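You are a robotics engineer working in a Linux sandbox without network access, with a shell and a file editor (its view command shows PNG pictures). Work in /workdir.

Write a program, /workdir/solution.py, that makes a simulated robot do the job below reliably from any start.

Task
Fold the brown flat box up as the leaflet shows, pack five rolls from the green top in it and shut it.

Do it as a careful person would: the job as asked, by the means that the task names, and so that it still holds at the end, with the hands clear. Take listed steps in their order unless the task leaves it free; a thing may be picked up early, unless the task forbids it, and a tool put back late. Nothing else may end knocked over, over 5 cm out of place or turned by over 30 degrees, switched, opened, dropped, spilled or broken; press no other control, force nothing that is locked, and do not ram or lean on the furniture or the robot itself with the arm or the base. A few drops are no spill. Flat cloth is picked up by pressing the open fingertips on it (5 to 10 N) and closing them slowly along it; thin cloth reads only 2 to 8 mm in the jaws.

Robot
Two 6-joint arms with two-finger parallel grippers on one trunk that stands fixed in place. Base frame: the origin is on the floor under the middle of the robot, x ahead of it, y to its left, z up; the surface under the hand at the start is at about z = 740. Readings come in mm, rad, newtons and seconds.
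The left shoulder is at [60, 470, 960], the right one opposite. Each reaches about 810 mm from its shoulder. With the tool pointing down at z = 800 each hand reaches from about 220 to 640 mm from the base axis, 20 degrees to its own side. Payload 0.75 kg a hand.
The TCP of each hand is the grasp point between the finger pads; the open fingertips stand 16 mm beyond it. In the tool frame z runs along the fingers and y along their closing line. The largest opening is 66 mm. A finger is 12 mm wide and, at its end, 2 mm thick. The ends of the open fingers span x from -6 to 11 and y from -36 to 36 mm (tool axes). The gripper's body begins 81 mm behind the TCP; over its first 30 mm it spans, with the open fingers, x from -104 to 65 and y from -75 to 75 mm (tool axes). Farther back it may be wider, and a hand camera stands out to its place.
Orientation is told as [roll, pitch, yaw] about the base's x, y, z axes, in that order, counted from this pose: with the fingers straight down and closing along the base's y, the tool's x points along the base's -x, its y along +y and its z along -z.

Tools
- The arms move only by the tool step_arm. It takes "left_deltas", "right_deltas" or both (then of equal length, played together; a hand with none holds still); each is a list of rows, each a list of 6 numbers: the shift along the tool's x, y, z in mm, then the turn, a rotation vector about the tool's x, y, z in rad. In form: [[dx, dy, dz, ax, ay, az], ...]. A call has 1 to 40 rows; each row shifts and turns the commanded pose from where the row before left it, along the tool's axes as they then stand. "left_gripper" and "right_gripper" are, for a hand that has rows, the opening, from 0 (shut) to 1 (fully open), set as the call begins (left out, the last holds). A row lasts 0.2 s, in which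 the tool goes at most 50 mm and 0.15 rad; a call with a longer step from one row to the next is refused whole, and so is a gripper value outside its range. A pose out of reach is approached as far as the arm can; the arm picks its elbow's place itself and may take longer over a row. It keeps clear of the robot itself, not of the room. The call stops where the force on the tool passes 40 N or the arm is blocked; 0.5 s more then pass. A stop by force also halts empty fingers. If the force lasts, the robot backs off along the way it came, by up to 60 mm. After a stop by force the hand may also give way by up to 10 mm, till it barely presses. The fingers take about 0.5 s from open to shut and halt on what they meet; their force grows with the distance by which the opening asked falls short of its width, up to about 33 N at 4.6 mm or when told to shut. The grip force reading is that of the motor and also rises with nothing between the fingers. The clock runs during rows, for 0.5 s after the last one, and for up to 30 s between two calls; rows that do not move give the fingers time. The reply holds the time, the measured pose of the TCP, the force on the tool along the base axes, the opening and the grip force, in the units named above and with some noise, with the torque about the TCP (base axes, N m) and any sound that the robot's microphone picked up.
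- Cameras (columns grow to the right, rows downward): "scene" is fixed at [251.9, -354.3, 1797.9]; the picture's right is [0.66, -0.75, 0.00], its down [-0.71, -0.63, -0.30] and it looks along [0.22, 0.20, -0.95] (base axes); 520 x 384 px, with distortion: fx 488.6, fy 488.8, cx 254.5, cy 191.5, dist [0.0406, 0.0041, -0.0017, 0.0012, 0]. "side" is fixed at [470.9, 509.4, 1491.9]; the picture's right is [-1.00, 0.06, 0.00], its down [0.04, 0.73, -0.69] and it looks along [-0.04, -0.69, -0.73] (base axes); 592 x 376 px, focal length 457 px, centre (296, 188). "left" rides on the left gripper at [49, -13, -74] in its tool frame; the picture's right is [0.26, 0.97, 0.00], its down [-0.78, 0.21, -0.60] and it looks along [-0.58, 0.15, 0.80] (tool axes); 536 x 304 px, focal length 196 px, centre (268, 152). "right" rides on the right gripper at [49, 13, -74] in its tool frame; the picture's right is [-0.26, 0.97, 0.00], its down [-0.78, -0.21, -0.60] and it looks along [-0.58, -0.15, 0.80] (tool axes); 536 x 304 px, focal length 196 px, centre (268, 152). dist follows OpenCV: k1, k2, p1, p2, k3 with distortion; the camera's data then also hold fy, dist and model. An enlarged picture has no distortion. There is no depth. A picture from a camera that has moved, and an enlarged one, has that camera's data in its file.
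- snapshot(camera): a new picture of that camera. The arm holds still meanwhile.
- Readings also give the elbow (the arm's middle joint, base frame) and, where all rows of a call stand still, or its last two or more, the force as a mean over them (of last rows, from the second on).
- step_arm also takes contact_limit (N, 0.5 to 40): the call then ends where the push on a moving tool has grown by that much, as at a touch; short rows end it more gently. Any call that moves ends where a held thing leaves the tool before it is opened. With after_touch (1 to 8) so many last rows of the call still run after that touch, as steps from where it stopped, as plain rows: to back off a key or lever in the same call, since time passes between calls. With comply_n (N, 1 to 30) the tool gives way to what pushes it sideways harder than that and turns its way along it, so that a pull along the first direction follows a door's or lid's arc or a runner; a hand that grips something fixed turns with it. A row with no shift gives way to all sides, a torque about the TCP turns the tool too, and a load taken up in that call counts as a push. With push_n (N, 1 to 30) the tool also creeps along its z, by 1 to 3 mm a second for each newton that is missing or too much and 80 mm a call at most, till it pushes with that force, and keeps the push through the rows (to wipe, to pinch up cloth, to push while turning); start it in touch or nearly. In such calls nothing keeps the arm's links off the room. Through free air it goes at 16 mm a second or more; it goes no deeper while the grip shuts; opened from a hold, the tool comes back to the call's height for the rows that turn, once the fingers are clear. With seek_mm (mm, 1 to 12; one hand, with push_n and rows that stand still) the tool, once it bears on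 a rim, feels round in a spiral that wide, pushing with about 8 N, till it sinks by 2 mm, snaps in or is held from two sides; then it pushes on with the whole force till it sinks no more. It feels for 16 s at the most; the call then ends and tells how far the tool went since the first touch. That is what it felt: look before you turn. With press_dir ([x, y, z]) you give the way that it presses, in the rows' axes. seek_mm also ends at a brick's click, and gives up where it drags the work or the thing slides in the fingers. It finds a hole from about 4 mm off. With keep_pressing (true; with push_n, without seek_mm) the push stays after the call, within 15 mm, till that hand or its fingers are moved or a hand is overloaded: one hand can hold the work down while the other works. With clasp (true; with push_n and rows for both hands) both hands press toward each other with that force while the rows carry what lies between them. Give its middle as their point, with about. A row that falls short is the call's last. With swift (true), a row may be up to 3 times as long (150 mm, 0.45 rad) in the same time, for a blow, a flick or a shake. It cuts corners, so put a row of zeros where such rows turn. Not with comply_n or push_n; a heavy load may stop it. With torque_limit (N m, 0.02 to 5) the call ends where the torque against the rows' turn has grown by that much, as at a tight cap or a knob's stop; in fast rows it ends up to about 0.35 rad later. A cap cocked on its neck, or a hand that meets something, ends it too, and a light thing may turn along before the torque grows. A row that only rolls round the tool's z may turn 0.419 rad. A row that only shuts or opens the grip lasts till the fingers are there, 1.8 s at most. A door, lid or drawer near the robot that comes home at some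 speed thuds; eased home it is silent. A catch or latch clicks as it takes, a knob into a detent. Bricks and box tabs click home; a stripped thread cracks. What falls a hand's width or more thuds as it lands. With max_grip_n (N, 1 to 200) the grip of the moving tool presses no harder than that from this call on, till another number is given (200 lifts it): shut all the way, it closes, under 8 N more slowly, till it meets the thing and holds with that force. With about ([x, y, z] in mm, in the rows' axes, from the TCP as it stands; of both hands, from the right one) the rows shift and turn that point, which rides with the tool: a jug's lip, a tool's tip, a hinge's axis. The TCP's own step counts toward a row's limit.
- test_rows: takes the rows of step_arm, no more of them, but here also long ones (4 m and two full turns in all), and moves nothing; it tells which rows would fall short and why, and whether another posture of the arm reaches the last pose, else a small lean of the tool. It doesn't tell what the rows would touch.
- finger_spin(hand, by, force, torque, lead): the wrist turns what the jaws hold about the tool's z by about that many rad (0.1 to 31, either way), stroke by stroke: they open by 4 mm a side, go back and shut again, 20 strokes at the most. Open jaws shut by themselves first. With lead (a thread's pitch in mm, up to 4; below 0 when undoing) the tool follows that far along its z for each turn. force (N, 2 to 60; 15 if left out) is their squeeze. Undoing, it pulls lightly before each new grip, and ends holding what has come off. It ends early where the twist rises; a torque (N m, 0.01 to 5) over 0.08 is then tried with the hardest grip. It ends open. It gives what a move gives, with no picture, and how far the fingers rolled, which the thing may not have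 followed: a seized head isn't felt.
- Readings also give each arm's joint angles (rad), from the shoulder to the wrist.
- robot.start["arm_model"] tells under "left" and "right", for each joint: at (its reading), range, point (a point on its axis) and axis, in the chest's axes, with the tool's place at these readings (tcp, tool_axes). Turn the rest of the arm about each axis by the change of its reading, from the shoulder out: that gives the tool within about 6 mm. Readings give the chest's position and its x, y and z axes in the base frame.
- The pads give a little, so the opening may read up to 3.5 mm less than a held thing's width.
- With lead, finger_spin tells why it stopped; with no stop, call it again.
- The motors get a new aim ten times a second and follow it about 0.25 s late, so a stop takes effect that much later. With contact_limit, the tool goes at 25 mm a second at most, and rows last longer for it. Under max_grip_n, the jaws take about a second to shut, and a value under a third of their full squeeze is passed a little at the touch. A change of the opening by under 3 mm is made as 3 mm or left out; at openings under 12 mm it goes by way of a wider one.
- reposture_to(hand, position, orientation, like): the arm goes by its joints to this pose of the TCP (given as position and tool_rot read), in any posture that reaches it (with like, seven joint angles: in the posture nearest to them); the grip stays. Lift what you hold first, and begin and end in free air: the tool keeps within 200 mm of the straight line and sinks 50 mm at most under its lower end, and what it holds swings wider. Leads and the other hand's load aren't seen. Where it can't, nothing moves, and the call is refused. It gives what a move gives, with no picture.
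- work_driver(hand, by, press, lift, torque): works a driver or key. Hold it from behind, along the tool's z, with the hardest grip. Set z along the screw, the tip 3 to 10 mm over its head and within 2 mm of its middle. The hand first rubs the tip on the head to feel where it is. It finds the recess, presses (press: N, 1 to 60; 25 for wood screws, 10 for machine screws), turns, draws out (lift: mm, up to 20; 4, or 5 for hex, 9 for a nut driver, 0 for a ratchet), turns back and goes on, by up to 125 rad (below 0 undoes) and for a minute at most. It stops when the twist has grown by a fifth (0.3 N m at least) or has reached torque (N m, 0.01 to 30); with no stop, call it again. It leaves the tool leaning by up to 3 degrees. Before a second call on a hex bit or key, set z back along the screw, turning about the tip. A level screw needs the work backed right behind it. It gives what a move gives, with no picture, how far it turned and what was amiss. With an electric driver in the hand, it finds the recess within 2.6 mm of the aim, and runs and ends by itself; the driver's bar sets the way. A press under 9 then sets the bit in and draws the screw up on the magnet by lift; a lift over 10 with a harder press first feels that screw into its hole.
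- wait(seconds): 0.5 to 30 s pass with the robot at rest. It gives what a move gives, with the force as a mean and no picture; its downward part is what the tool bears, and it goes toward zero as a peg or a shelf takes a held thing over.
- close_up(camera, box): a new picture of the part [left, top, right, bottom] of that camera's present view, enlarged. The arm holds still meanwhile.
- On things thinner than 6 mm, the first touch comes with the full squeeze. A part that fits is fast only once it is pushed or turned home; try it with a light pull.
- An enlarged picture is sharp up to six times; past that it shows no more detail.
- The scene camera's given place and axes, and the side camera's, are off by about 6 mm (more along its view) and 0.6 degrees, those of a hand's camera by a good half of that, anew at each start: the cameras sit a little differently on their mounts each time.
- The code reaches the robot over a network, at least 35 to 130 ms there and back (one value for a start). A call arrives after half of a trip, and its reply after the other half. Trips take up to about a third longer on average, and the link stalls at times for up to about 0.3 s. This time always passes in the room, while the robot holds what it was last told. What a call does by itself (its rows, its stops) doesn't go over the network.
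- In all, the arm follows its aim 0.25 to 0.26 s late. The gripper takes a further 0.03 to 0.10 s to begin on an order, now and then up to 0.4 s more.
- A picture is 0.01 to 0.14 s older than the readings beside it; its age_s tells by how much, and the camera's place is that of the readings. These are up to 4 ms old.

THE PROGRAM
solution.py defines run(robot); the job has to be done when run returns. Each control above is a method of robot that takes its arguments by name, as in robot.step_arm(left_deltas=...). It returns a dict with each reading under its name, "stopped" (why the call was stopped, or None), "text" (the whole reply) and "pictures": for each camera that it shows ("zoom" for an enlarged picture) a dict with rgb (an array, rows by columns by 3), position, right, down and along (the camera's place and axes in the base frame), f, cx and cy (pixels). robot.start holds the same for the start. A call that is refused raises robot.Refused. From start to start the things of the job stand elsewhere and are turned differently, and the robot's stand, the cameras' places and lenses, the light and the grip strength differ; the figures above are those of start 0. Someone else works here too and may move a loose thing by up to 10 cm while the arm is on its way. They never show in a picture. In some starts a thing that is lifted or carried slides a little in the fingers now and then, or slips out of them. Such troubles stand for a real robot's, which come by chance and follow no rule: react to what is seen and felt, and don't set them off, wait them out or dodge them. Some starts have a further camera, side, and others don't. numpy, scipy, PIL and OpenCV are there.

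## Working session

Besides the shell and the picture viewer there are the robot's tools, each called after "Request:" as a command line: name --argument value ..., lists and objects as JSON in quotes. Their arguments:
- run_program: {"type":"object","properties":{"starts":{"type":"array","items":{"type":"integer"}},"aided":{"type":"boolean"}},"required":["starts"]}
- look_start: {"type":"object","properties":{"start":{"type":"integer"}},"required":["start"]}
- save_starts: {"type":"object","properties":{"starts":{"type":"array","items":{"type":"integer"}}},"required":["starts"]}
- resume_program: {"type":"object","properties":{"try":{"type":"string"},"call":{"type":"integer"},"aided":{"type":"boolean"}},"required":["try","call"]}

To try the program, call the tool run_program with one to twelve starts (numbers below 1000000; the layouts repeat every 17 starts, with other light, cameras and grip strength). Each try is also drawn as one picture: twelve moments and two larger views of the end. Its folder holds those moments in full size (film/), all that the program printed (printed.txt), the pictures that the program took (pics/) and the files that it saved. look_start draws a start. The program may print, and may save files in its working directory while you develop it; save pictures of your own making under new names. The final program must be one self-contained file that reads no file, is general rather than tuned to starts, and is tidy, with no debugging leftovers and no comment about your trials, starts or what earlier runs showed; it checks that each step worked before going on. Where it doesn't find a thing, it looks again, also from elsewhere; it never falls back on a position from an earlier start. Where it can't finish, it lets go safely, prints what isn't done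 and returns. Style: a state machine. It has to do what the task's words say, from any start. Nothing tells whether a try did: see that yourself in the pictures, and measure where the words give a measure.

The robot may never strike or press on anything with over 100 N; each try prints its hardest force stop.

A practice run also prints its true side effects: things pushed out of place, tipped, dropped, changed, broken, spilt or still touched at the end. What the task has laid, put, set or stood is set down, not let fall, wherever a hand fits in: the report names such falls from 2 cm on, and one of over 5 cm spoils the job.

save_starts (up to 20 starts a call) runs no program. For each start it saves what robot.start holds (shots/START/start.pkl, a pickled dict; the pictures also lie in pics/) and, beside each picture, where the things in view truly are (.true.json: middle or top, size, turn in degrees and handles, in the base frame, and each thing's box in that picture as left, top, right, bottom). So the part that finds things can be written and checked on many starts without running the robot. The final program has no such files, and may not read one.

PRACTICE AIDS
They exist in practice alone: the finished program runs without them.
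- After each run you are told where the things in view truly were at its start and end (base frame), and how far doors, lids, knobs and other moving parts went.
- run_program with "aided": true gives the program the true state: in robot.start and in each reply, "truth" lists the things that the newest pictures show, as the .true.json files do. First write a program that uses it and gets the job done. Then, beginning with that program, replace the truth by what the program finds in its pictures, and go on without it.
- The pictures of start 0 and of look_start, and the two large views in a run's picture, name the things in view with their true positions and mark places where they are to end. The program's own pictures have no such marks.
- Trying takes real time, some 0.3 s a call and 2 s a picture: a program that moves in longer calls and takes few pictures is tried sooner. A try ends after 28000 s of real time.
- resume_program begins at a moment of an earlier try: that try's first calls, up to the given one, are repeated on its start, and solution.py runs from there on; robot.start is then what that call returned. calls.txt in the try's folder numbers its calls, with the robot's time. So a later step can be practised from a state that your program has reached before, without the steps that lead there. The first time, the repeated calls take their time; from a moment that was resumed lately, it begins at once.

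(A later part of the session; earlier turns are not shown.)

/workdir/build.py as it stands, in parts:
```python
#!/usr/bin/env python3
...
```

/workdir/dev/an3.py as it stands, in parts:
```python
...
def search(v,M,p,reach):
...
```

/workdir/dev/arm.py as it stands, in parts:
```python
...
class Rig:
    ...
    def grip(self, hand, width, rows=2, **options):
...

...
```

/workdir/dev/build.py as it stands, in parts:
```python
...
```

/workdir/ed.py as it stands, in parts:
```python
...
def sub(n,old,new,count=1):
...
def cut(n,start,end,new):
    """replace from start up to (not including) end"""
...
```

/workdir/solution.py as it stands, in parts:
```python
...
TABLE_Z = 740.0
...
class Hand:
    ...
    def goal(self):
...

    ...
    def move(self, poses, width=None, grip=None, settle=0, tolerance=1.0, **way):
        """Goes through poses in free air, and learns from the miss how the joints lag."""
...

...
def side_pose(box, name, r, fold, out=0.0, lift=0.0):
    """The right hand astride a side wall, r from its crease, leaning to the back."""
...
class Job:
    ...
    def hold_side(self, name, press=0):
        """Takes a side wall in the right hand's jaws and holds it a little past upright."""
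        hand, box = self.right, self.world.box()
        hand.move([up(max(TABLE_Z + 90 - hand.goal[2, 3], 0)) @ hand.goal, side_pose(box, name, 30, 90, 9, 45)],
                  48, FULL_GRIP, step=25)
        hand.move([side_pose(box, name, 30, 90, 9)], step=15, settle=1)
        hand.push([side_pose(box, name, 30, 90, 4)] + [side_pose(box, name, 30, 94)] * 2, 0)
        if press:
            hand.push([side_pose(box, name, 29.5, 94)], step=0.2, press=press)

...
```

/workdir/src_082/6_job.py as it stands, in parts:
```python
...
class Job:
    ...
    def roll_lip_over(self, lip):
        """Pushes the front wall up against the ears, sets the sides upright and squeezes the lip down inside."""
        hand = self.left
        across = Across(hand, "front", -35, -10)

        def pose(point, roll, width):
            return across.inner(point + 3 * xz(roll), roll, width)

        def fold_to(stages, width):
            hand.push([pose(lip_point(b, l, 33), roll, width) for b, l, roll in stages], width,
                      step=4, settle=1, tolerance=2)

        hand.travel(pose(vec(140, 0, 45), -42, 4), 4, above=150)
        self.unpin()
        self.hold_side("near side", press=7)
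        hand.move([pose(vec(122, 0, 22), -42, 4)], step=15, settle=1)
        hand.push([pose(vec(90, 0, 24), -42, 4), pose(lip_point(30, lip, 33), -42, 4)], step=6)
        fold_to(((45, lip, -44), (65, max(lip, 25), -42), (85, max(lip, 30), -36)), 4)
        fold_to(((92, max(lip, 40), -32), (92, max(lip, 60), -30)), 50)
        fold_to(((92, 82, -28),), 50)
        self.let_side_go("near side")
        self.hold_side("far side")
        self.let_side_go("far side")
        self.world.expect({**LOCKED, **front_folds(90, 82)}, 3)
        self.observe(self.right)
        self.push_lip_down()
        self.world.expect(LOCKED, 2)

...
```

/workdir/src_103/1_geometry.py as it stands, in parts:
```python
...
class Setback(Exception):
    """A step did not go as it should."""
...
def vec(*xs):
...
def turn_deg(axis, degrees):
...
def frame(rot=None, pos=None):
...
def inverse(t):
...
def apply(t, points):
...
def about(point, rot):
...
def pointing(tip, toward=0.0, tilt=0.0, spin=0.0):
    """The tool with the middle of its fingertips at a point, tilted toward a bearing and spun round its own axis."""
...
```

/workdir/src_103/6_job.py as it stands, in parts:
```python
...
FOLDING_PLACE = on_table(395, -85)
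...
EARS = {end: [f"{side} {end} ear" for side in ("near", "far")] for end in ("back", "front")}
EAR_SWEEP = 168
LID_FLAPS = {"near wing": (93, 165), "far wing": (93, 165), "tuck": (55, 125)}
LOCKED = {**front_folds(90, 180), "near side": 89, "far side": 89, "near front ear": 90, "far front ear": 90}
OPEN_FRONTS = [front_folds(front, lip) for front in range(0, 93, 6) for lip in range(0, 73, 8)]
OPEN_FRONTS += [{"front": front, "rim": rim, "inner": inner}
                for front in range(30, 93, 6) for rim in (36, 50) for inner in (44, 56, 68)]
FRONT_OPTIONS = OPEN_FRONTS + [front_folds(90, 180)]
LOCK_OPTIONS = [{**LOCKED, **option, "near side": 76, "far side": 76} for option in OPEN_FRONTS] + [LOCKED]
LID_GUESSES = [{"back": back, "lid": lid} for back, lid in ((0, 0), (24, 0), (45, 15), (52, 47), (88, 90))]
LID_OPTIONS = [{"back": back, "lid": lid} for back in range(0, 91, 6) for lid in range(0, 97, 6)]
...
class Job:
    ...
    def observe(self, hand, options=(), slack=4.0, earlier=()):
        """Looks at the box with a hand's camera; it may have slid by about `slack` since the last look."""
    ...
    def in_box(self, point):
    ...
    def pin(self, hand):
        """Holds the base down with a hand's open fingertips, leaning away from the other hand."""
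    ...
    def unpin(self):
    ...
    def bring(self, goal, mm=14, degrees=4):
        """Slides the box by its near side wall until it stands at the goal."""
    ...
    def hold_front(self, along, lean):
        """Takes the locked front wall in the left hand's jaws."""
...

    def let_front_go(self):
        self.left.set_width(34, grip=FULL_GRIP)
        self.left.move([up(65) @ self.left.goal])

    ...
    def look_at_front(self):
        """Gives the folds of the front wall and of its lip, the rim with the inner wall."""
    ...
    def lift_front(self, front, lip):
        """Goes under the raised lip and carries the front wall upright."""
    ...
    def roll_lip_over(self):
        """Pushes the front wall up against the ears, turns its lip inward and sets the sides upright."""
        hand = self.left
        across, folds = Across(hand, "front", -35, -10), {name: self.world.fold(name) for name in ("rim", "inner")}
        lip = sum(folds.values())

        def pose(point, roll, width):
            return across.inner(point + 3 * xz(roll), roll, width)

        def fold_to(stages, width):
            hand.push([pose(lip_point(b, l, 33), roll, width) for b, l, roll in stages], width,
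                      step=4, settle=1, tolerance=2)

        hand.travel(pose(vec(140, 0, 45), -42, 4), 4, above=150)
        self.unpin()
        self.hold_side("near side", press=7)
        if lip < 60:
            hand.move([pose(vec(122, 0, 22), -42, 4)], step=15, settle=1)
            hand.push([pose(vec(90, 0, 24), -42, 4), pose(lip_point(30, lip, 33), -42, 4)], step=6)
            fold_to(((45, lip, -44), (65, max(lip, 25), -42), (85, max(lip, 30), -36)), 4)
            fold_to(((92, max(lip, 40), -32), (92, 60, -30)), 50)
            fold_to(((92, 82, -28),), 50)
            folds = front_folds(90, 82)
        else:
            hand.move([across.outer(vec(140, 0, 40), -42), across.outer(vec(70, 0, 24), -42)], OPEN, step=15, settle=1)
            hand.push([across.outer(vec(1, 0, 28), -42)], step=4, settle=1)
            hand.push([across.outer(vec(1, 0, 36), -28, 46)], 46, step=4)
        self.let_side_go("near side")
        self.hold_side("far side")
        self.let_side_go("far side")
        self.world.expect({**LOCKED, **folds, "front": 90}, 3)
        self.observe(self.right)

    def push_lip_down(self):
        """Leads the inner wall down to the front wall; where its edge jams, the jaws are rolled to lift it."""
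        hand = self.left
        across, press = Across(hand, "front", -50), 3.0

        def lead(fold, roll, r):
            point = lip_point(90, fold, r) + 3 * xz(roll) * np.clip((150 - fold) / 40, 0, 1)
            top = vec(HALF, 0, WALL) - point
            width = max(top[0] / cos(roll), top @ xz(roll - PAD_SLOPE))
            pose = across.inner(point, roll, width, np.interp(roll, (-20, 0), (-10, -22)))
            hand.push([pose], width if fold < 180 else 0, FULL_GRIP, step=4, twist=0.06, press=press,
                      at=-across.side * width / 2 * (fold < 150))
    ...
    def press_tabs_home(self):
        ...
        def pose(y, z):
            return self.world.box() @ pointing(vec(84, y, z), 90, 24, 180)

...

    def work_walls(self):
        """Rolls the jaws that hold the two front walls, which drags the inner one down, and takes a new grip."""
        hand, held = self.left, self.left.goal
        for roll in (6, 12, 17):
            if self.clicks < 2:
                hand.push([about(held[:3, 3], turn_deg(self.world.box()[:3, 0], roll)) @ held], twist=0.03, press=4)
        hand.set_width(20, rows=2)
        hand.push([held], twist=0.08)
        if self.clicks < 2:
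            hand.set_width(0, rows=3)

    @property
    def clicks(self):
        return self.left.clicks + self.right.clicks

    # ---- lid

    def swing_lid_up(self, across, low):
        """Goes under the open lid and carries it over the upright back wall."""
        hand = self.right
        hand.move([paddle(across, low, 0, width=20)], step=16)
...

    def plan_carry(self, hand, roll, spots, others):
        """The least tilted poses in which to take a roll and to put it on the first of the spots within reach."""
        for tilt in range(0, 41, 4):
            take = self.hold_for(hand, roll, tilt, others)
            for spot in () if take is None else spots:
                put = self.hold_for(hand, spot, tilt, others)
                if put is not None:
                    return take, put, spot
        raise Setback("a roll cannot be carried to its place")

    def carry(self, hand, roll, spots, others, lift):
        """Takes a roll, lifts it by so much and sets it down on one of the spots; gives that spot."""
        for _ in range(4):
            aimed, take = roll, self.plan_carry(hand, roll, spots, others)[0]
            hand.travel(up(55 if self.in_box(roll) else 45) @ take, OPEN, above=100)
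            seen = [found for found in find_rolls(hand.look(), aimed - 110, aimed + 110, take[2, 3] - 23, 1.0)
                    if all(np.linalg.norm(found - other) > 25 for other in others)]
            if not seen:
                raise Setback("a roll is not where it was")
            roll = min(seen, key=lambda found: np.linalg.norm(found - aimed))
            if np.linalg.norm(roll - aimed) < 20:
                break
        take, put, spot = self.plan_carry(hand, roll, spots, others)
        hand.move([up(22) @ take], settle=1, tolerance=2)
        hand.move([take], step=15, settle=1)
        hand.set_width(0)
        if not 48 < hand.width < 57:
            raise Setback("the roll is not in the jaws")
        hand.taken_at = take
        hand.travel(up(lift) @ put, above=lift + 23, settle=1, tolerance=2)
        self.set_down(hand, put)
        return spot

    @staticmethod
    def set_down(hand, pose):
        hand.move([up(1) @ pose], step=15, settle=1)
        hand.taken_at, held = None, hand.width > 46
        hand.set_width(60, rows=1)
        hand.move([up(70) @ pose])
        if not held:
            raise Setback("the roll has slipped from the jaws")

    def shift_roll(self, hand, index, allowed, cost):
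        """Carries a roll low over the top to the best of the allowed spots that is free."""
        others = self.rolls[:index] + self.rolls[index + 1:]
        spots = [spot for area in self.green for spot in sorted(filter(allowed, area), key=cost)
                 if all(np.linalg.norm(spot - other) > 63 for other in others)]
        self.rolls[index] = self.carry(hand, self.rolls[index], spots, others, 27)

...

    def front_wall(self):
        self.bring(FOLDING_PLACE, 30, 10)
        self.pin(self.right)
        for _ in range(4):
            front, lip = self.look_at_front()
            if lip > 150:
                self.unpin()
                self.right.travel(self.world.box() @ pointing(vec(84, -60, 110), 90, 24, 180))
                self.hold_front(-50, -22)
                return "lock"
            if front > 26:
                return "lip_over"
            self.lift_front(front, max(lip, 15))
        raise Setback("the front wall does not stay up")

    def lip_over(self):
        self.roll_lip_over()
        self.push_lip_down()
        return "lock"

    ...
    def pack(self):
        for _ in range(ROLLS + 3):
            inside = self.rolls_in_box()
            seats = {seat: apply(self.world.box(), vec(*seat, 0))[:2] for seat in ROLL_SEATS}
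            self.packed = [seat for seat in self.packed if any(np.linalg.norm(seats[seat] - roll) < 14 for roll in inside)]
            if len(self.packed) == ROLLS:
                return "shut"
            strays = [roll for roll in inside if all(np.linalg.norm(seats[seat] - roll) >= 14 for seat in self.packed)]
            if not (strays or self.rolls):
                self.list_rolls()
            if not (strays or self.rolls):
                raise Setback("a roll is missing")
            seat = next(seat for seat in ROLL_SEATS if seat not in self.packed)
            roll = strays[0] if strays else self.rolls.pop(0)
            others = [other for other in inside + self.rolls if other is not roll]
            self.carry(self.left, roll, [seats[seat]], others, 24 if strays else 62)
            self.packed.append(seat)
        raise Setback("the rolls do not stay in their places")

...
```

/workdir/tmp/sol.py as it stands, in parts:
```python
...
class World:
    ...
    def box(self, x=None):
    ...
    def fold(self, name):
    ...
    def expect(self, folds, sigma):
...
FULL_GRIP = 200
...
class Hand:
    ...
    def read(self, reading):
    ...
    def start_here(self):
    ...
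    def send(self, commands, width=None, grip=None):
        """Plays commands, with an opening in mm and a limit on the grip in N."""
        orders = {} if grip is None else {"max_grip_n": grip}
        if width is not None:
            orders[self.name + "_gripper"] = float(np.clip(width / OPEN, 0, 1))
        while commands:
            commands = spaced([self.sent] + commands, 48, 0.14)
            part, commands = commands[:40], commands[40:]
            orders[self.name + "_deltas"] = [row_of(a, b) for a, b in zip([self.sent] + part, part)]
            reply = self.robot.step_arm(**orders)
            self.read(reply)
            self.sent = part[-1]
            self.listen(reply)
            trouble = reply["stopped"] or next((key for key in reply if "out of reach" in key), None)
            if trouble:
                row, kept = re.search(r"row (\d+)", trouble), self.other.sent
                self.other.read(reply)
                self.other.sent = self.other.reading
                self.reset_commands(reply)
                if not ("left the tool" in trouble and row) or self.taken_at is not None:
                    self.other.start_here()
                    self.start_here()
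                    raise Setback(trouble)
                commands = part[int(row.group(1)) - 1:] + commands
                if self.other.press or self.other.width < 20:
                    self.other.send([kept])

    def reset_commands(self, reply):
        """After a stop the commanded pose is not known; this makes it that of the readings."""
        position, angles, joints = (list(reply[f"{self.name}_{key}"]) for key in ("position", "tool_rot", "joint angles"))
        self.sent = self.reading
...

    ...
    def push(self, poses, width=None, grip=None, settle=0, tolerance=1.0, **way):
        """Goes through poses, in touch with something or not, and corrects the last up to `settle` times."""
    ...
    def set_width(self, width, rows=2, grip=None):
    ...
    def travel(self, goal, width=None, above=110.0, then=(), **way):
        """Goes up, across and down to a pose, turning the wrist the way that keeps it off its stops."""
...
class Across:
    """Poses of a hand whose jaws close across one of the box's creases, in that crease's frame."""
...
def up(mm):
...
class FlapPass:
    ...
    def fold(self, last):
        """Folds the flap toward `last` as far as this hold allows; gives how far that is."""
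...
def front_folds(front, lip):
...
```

```bash
cd /workdir; python3 - <<'E'
from ed import *
cut(4,"""            trouble = reply["stopped"] or next(""","""    def reset_commands(""","""            beyond = next((key for key in reply if "out of reach" in key), None)
            if reply["stopped"]:
                row, kept = re.search(r"row (\\d+)", reply["stopped"]), self.other.sent
                self.other.read(reply)
                self.other.sent = self.other.reading
                self.reset_commands(reply)
                if not ("left the tool" in reply["stopped"] and row) or self.taken_at is not None:
                    self.other.start_here()
                    self.start_here()
                    raise Setback(reply["stopped"])
                commands = part[int(row.group(1)) - 1:] + commands
                if self.other.press or self.other.width < 20:
                    self.other.send([kept])
            elif beyond:
                self.other.read(reply)
                self.reset_commands(reply)
                self.start_here()
                raise Setback(beyond)

""")
sub(6,"for front in range(0, 93, 6) for lip in range(0, 73, 8)]","for front in range(0, 67, 6) for lip in range(0, 73, 8)]")
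sub(6,"for front in range(30, 93, 6) for rim in (36, 50) for inner in (44, 56, 68)]","for front in range(30, 67, 6) for rim in (20, 36, 50) for inner in (44, 56, 68)]")
sub(6,"""LID_GUESSES =""","""LIP_OPTIONS = [{"rim": rim, "inner": inner} for rim in range(30, 81, 10) for inner in range(10, 81, 10)]
LID_GUESSES =""")
sub(6,"""        self.world.expect({**LOCKED, **folds, "front": 90}, 3)
        self.observe(self.right)
""","""        self.world.expect({**LOCKED, **front_folds(90, 82)}, 3)
        self.observe(self.right, LIP_OPTIONS)
""")
sub(6,"""            fold_to(((92, 82, -28),), 50)
            folds = front_folds(90, 82)
""","""            fold_to(((92, 82, -28),), 50)
""")
sub(6,"""        across, folds = Across(hand, "front", -35, -10), {name: self.world.fold(name) for name in ("rim", "inner")}
        lip = sum(folds.values())
""","""        across, lip = Across(hand, "front", -35, -10), self.world.fold("rim") + self.world.fold("inner")
""")
sub(6,"""Across(hand, "front", -50), 3.0""","""Across(hand, "front", LOCKING_HOLD), 3.0""")
sub(6,"""EAR_SWEEP = 168
""","""EAR_SWEEP = 168
LOCKING_HOLD = -57
""")
sub(6,"pointing(vec(84, y, z), 90, 24, 180)","pointing(vec(88, y, z), 90, 24, 180)")
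cut(6,"""    def work_walls(self):""","""    @property
    def clicks""",'''    def work_walls(self):
        """Rolls the jaws that hold the two front walls, which drags the inner one down, and takes a new grip."""
        hand, held = self.left, self.left.goal
        for roll in (6, 12):
            hand.push([about(held[:3, 3], turn_deg(self.world.box()[:3, 0], roll)) @ held], twist=0.03, press=4)
            if self.clicks >= 2:
                return
        hand.push([hand.goal], 16)
        hand.push([held], twist=0.08)
        hand.set_width(0, rows=3)

''')
sub(6,"""    def let_front_go(self):
        self.left.set_width(34, grip=FULL_GRIP)
""","""    def let_front_go(self):
        self.left.push([self.left.goal] * 2, 34, FULL_GRIP)
""")
cut(6,"""    def front_wall(self):""","""    def lip_over(self):""",'''    def front_wall(self):
        self.bring(FOLDING_PLACE, 30, 10)
        for _ in range(4):
            front, lip = self.look_at_front()
            if lip > 150:
                self.unpin()
                self.right.travel(self.world.box() @ pointing(vec(88, -60, 110), 90, 24, 180))
                self.hold_front(LOCKING_HOLD, -22)
                return "lock"
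            if front > 26:
                return "lip_over"
            self.pin(self.right)
            self.lift_front(front, max(lip, 15))
        raise Setback("the front wall does not stay up")

''')
cut(6,"""        hand.taken_at = take
""","""    @staticmethod
    def set_down""",'''        hand.taken_at = take
        if self.in_box(spot) and not self.in_box(roll):
            local = apply(inverse(self.world.box()), vec(*spot, 0))
            entry = frame(pos=self.world.box()[:3, :3] @ vec(-0.4 * local[0], 12 - local[1], 0)) @ put
            hand.travel(up(OVER_WALLS) @ entry, above=OVER_WALLS + 23, then=[up(OVER_ROLLS) @ entry, up(OVER_ROLLS) @ put],
                        settle=1, tolerance=2)
        else:
            hand.travel(up(OVER_ROLLS) @ put, above=OVER_ROLLS + 23, settle=1, tolerance=2)
        self.set_down(hand, put)
        return spot

''')
sub(6,'''    def carry(self, hand, roll, spots, others, lift):
        """Takes a roll, lifts it by so much and sets it down on one of the spots; gives that spot."""''','''    def carry(self, hand, roll, spots, others):
        """Takes a roll, carries it no higher than it must and sets it down on one of the spots; gives that spot."""''')
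sub(6,"spots, others, 27)","spots, others)")
sub(6,"others, 24 if strays else 62)","others)")
sub(6,"""LOCKING_HOLD = -57
""","""LOCKING_HOLD = -57
OVER_ROLLS, OVER_WALLS = 27, 62
""")
E
grep -n "def spaced" -A12 src/1_geometry.py; grep -n "def roll_lip_over" -A34 src/6_job.py | tail -24
```

```text
108:def spaced(poses, step, twist):
109-    """The path through the poses, without the first, in steps of at most so many mm and rad."""
110-    out = []
111-    for a, b in zip(poses, poses[1:]):
112-        mm, degrees = apart(a, b)
113-        n = max(1, math.ceil(max(mm / step, math.radians(degrees) / twist) - 1e-6))
114-        out += [between(a, b, (i + 1) / n) for i in range(n)]
115-    return out
116-
117-
118-# ------------------------------------------------------------------------------------------------------------- box
119-
120-CARD, HALF = 2.7, 1.35
322-
323-        hand.travel(pose(vec(140, 0, 45), -42, 4), 4, above=150)
324-        self.unpin()
325-        self.hold_side("near side", press=7)
326-        if lip < 60:
327-            hand.move([pose(vec(122, 0, 22), -42, 4)], step=15, settle=1)
328-            hand.push([pose(vec(90, 0, 24), -42, 4), pose(lip_point(30, lip, 33), -42, 4)], step=6)
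329-            fold_to(((45, lip, -44), (65, max(lip, 25), -42), (85, max(lip, 30), -36)), 4)
330-            fold_to(((92, max(lip, 40), -32), (92, 60, -30)), 50)
331-            fold_to(((92, 82, -28),), 50)
332-        else:
333-            hand.move([across.outer(vec(140, 0, 40), -42), across.outer(vec(70, 0, 24), -42)], OPEN, step=15, settle=1)
334-            hand.push([across.outer(vec(1, 0, 28), -42)], step=4, settle=1)
335-            hand.push([across.outer(vec(1, 0, 36), -28, 46)], 46, step=4)
336-        self.let_side_go("near side")
337-        self.hold_side("far side")
338-        self.let_side_go("far side")
339-        self.world.expect({**LOCKED, **front_folds(90, 82)}, 3)
340-        self.observe(self.right, LIP_OPTIONS)
341-
342-    def push_lip_down(self):
343-        """Leads the inner wall down to the front wall; where its edge jams, the jaws are rolled to lift it."""
344-        hand = self.left
345-        across, press = Across(hand, "front", LOCKING_HOLD), 3.0
```

```bash
cd /workdir; python3 - <<'E'
from ed import *
sub(6,"hand.push([hand.goal], 16)","hand.push([hand.goal] * 2, 20)")
sub(6,"""        hand.move([up(max(TABLE_Z + 90 - hand.goal[2, 3], 0)) @ hand.goal, side_pose(box, name, 30, 90, 9, 45)],
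                  48, FULL_GRIP, step=25)
""","""        hand.travel(side_pose(box, name, 30, 90, 9, 45), 48, above=90)
""")
E
./build.py dev truth=0 setbacks=5; python3 -c "import ast;ast.parse(open('solution.py').read())"
```

```text
(no output)
```

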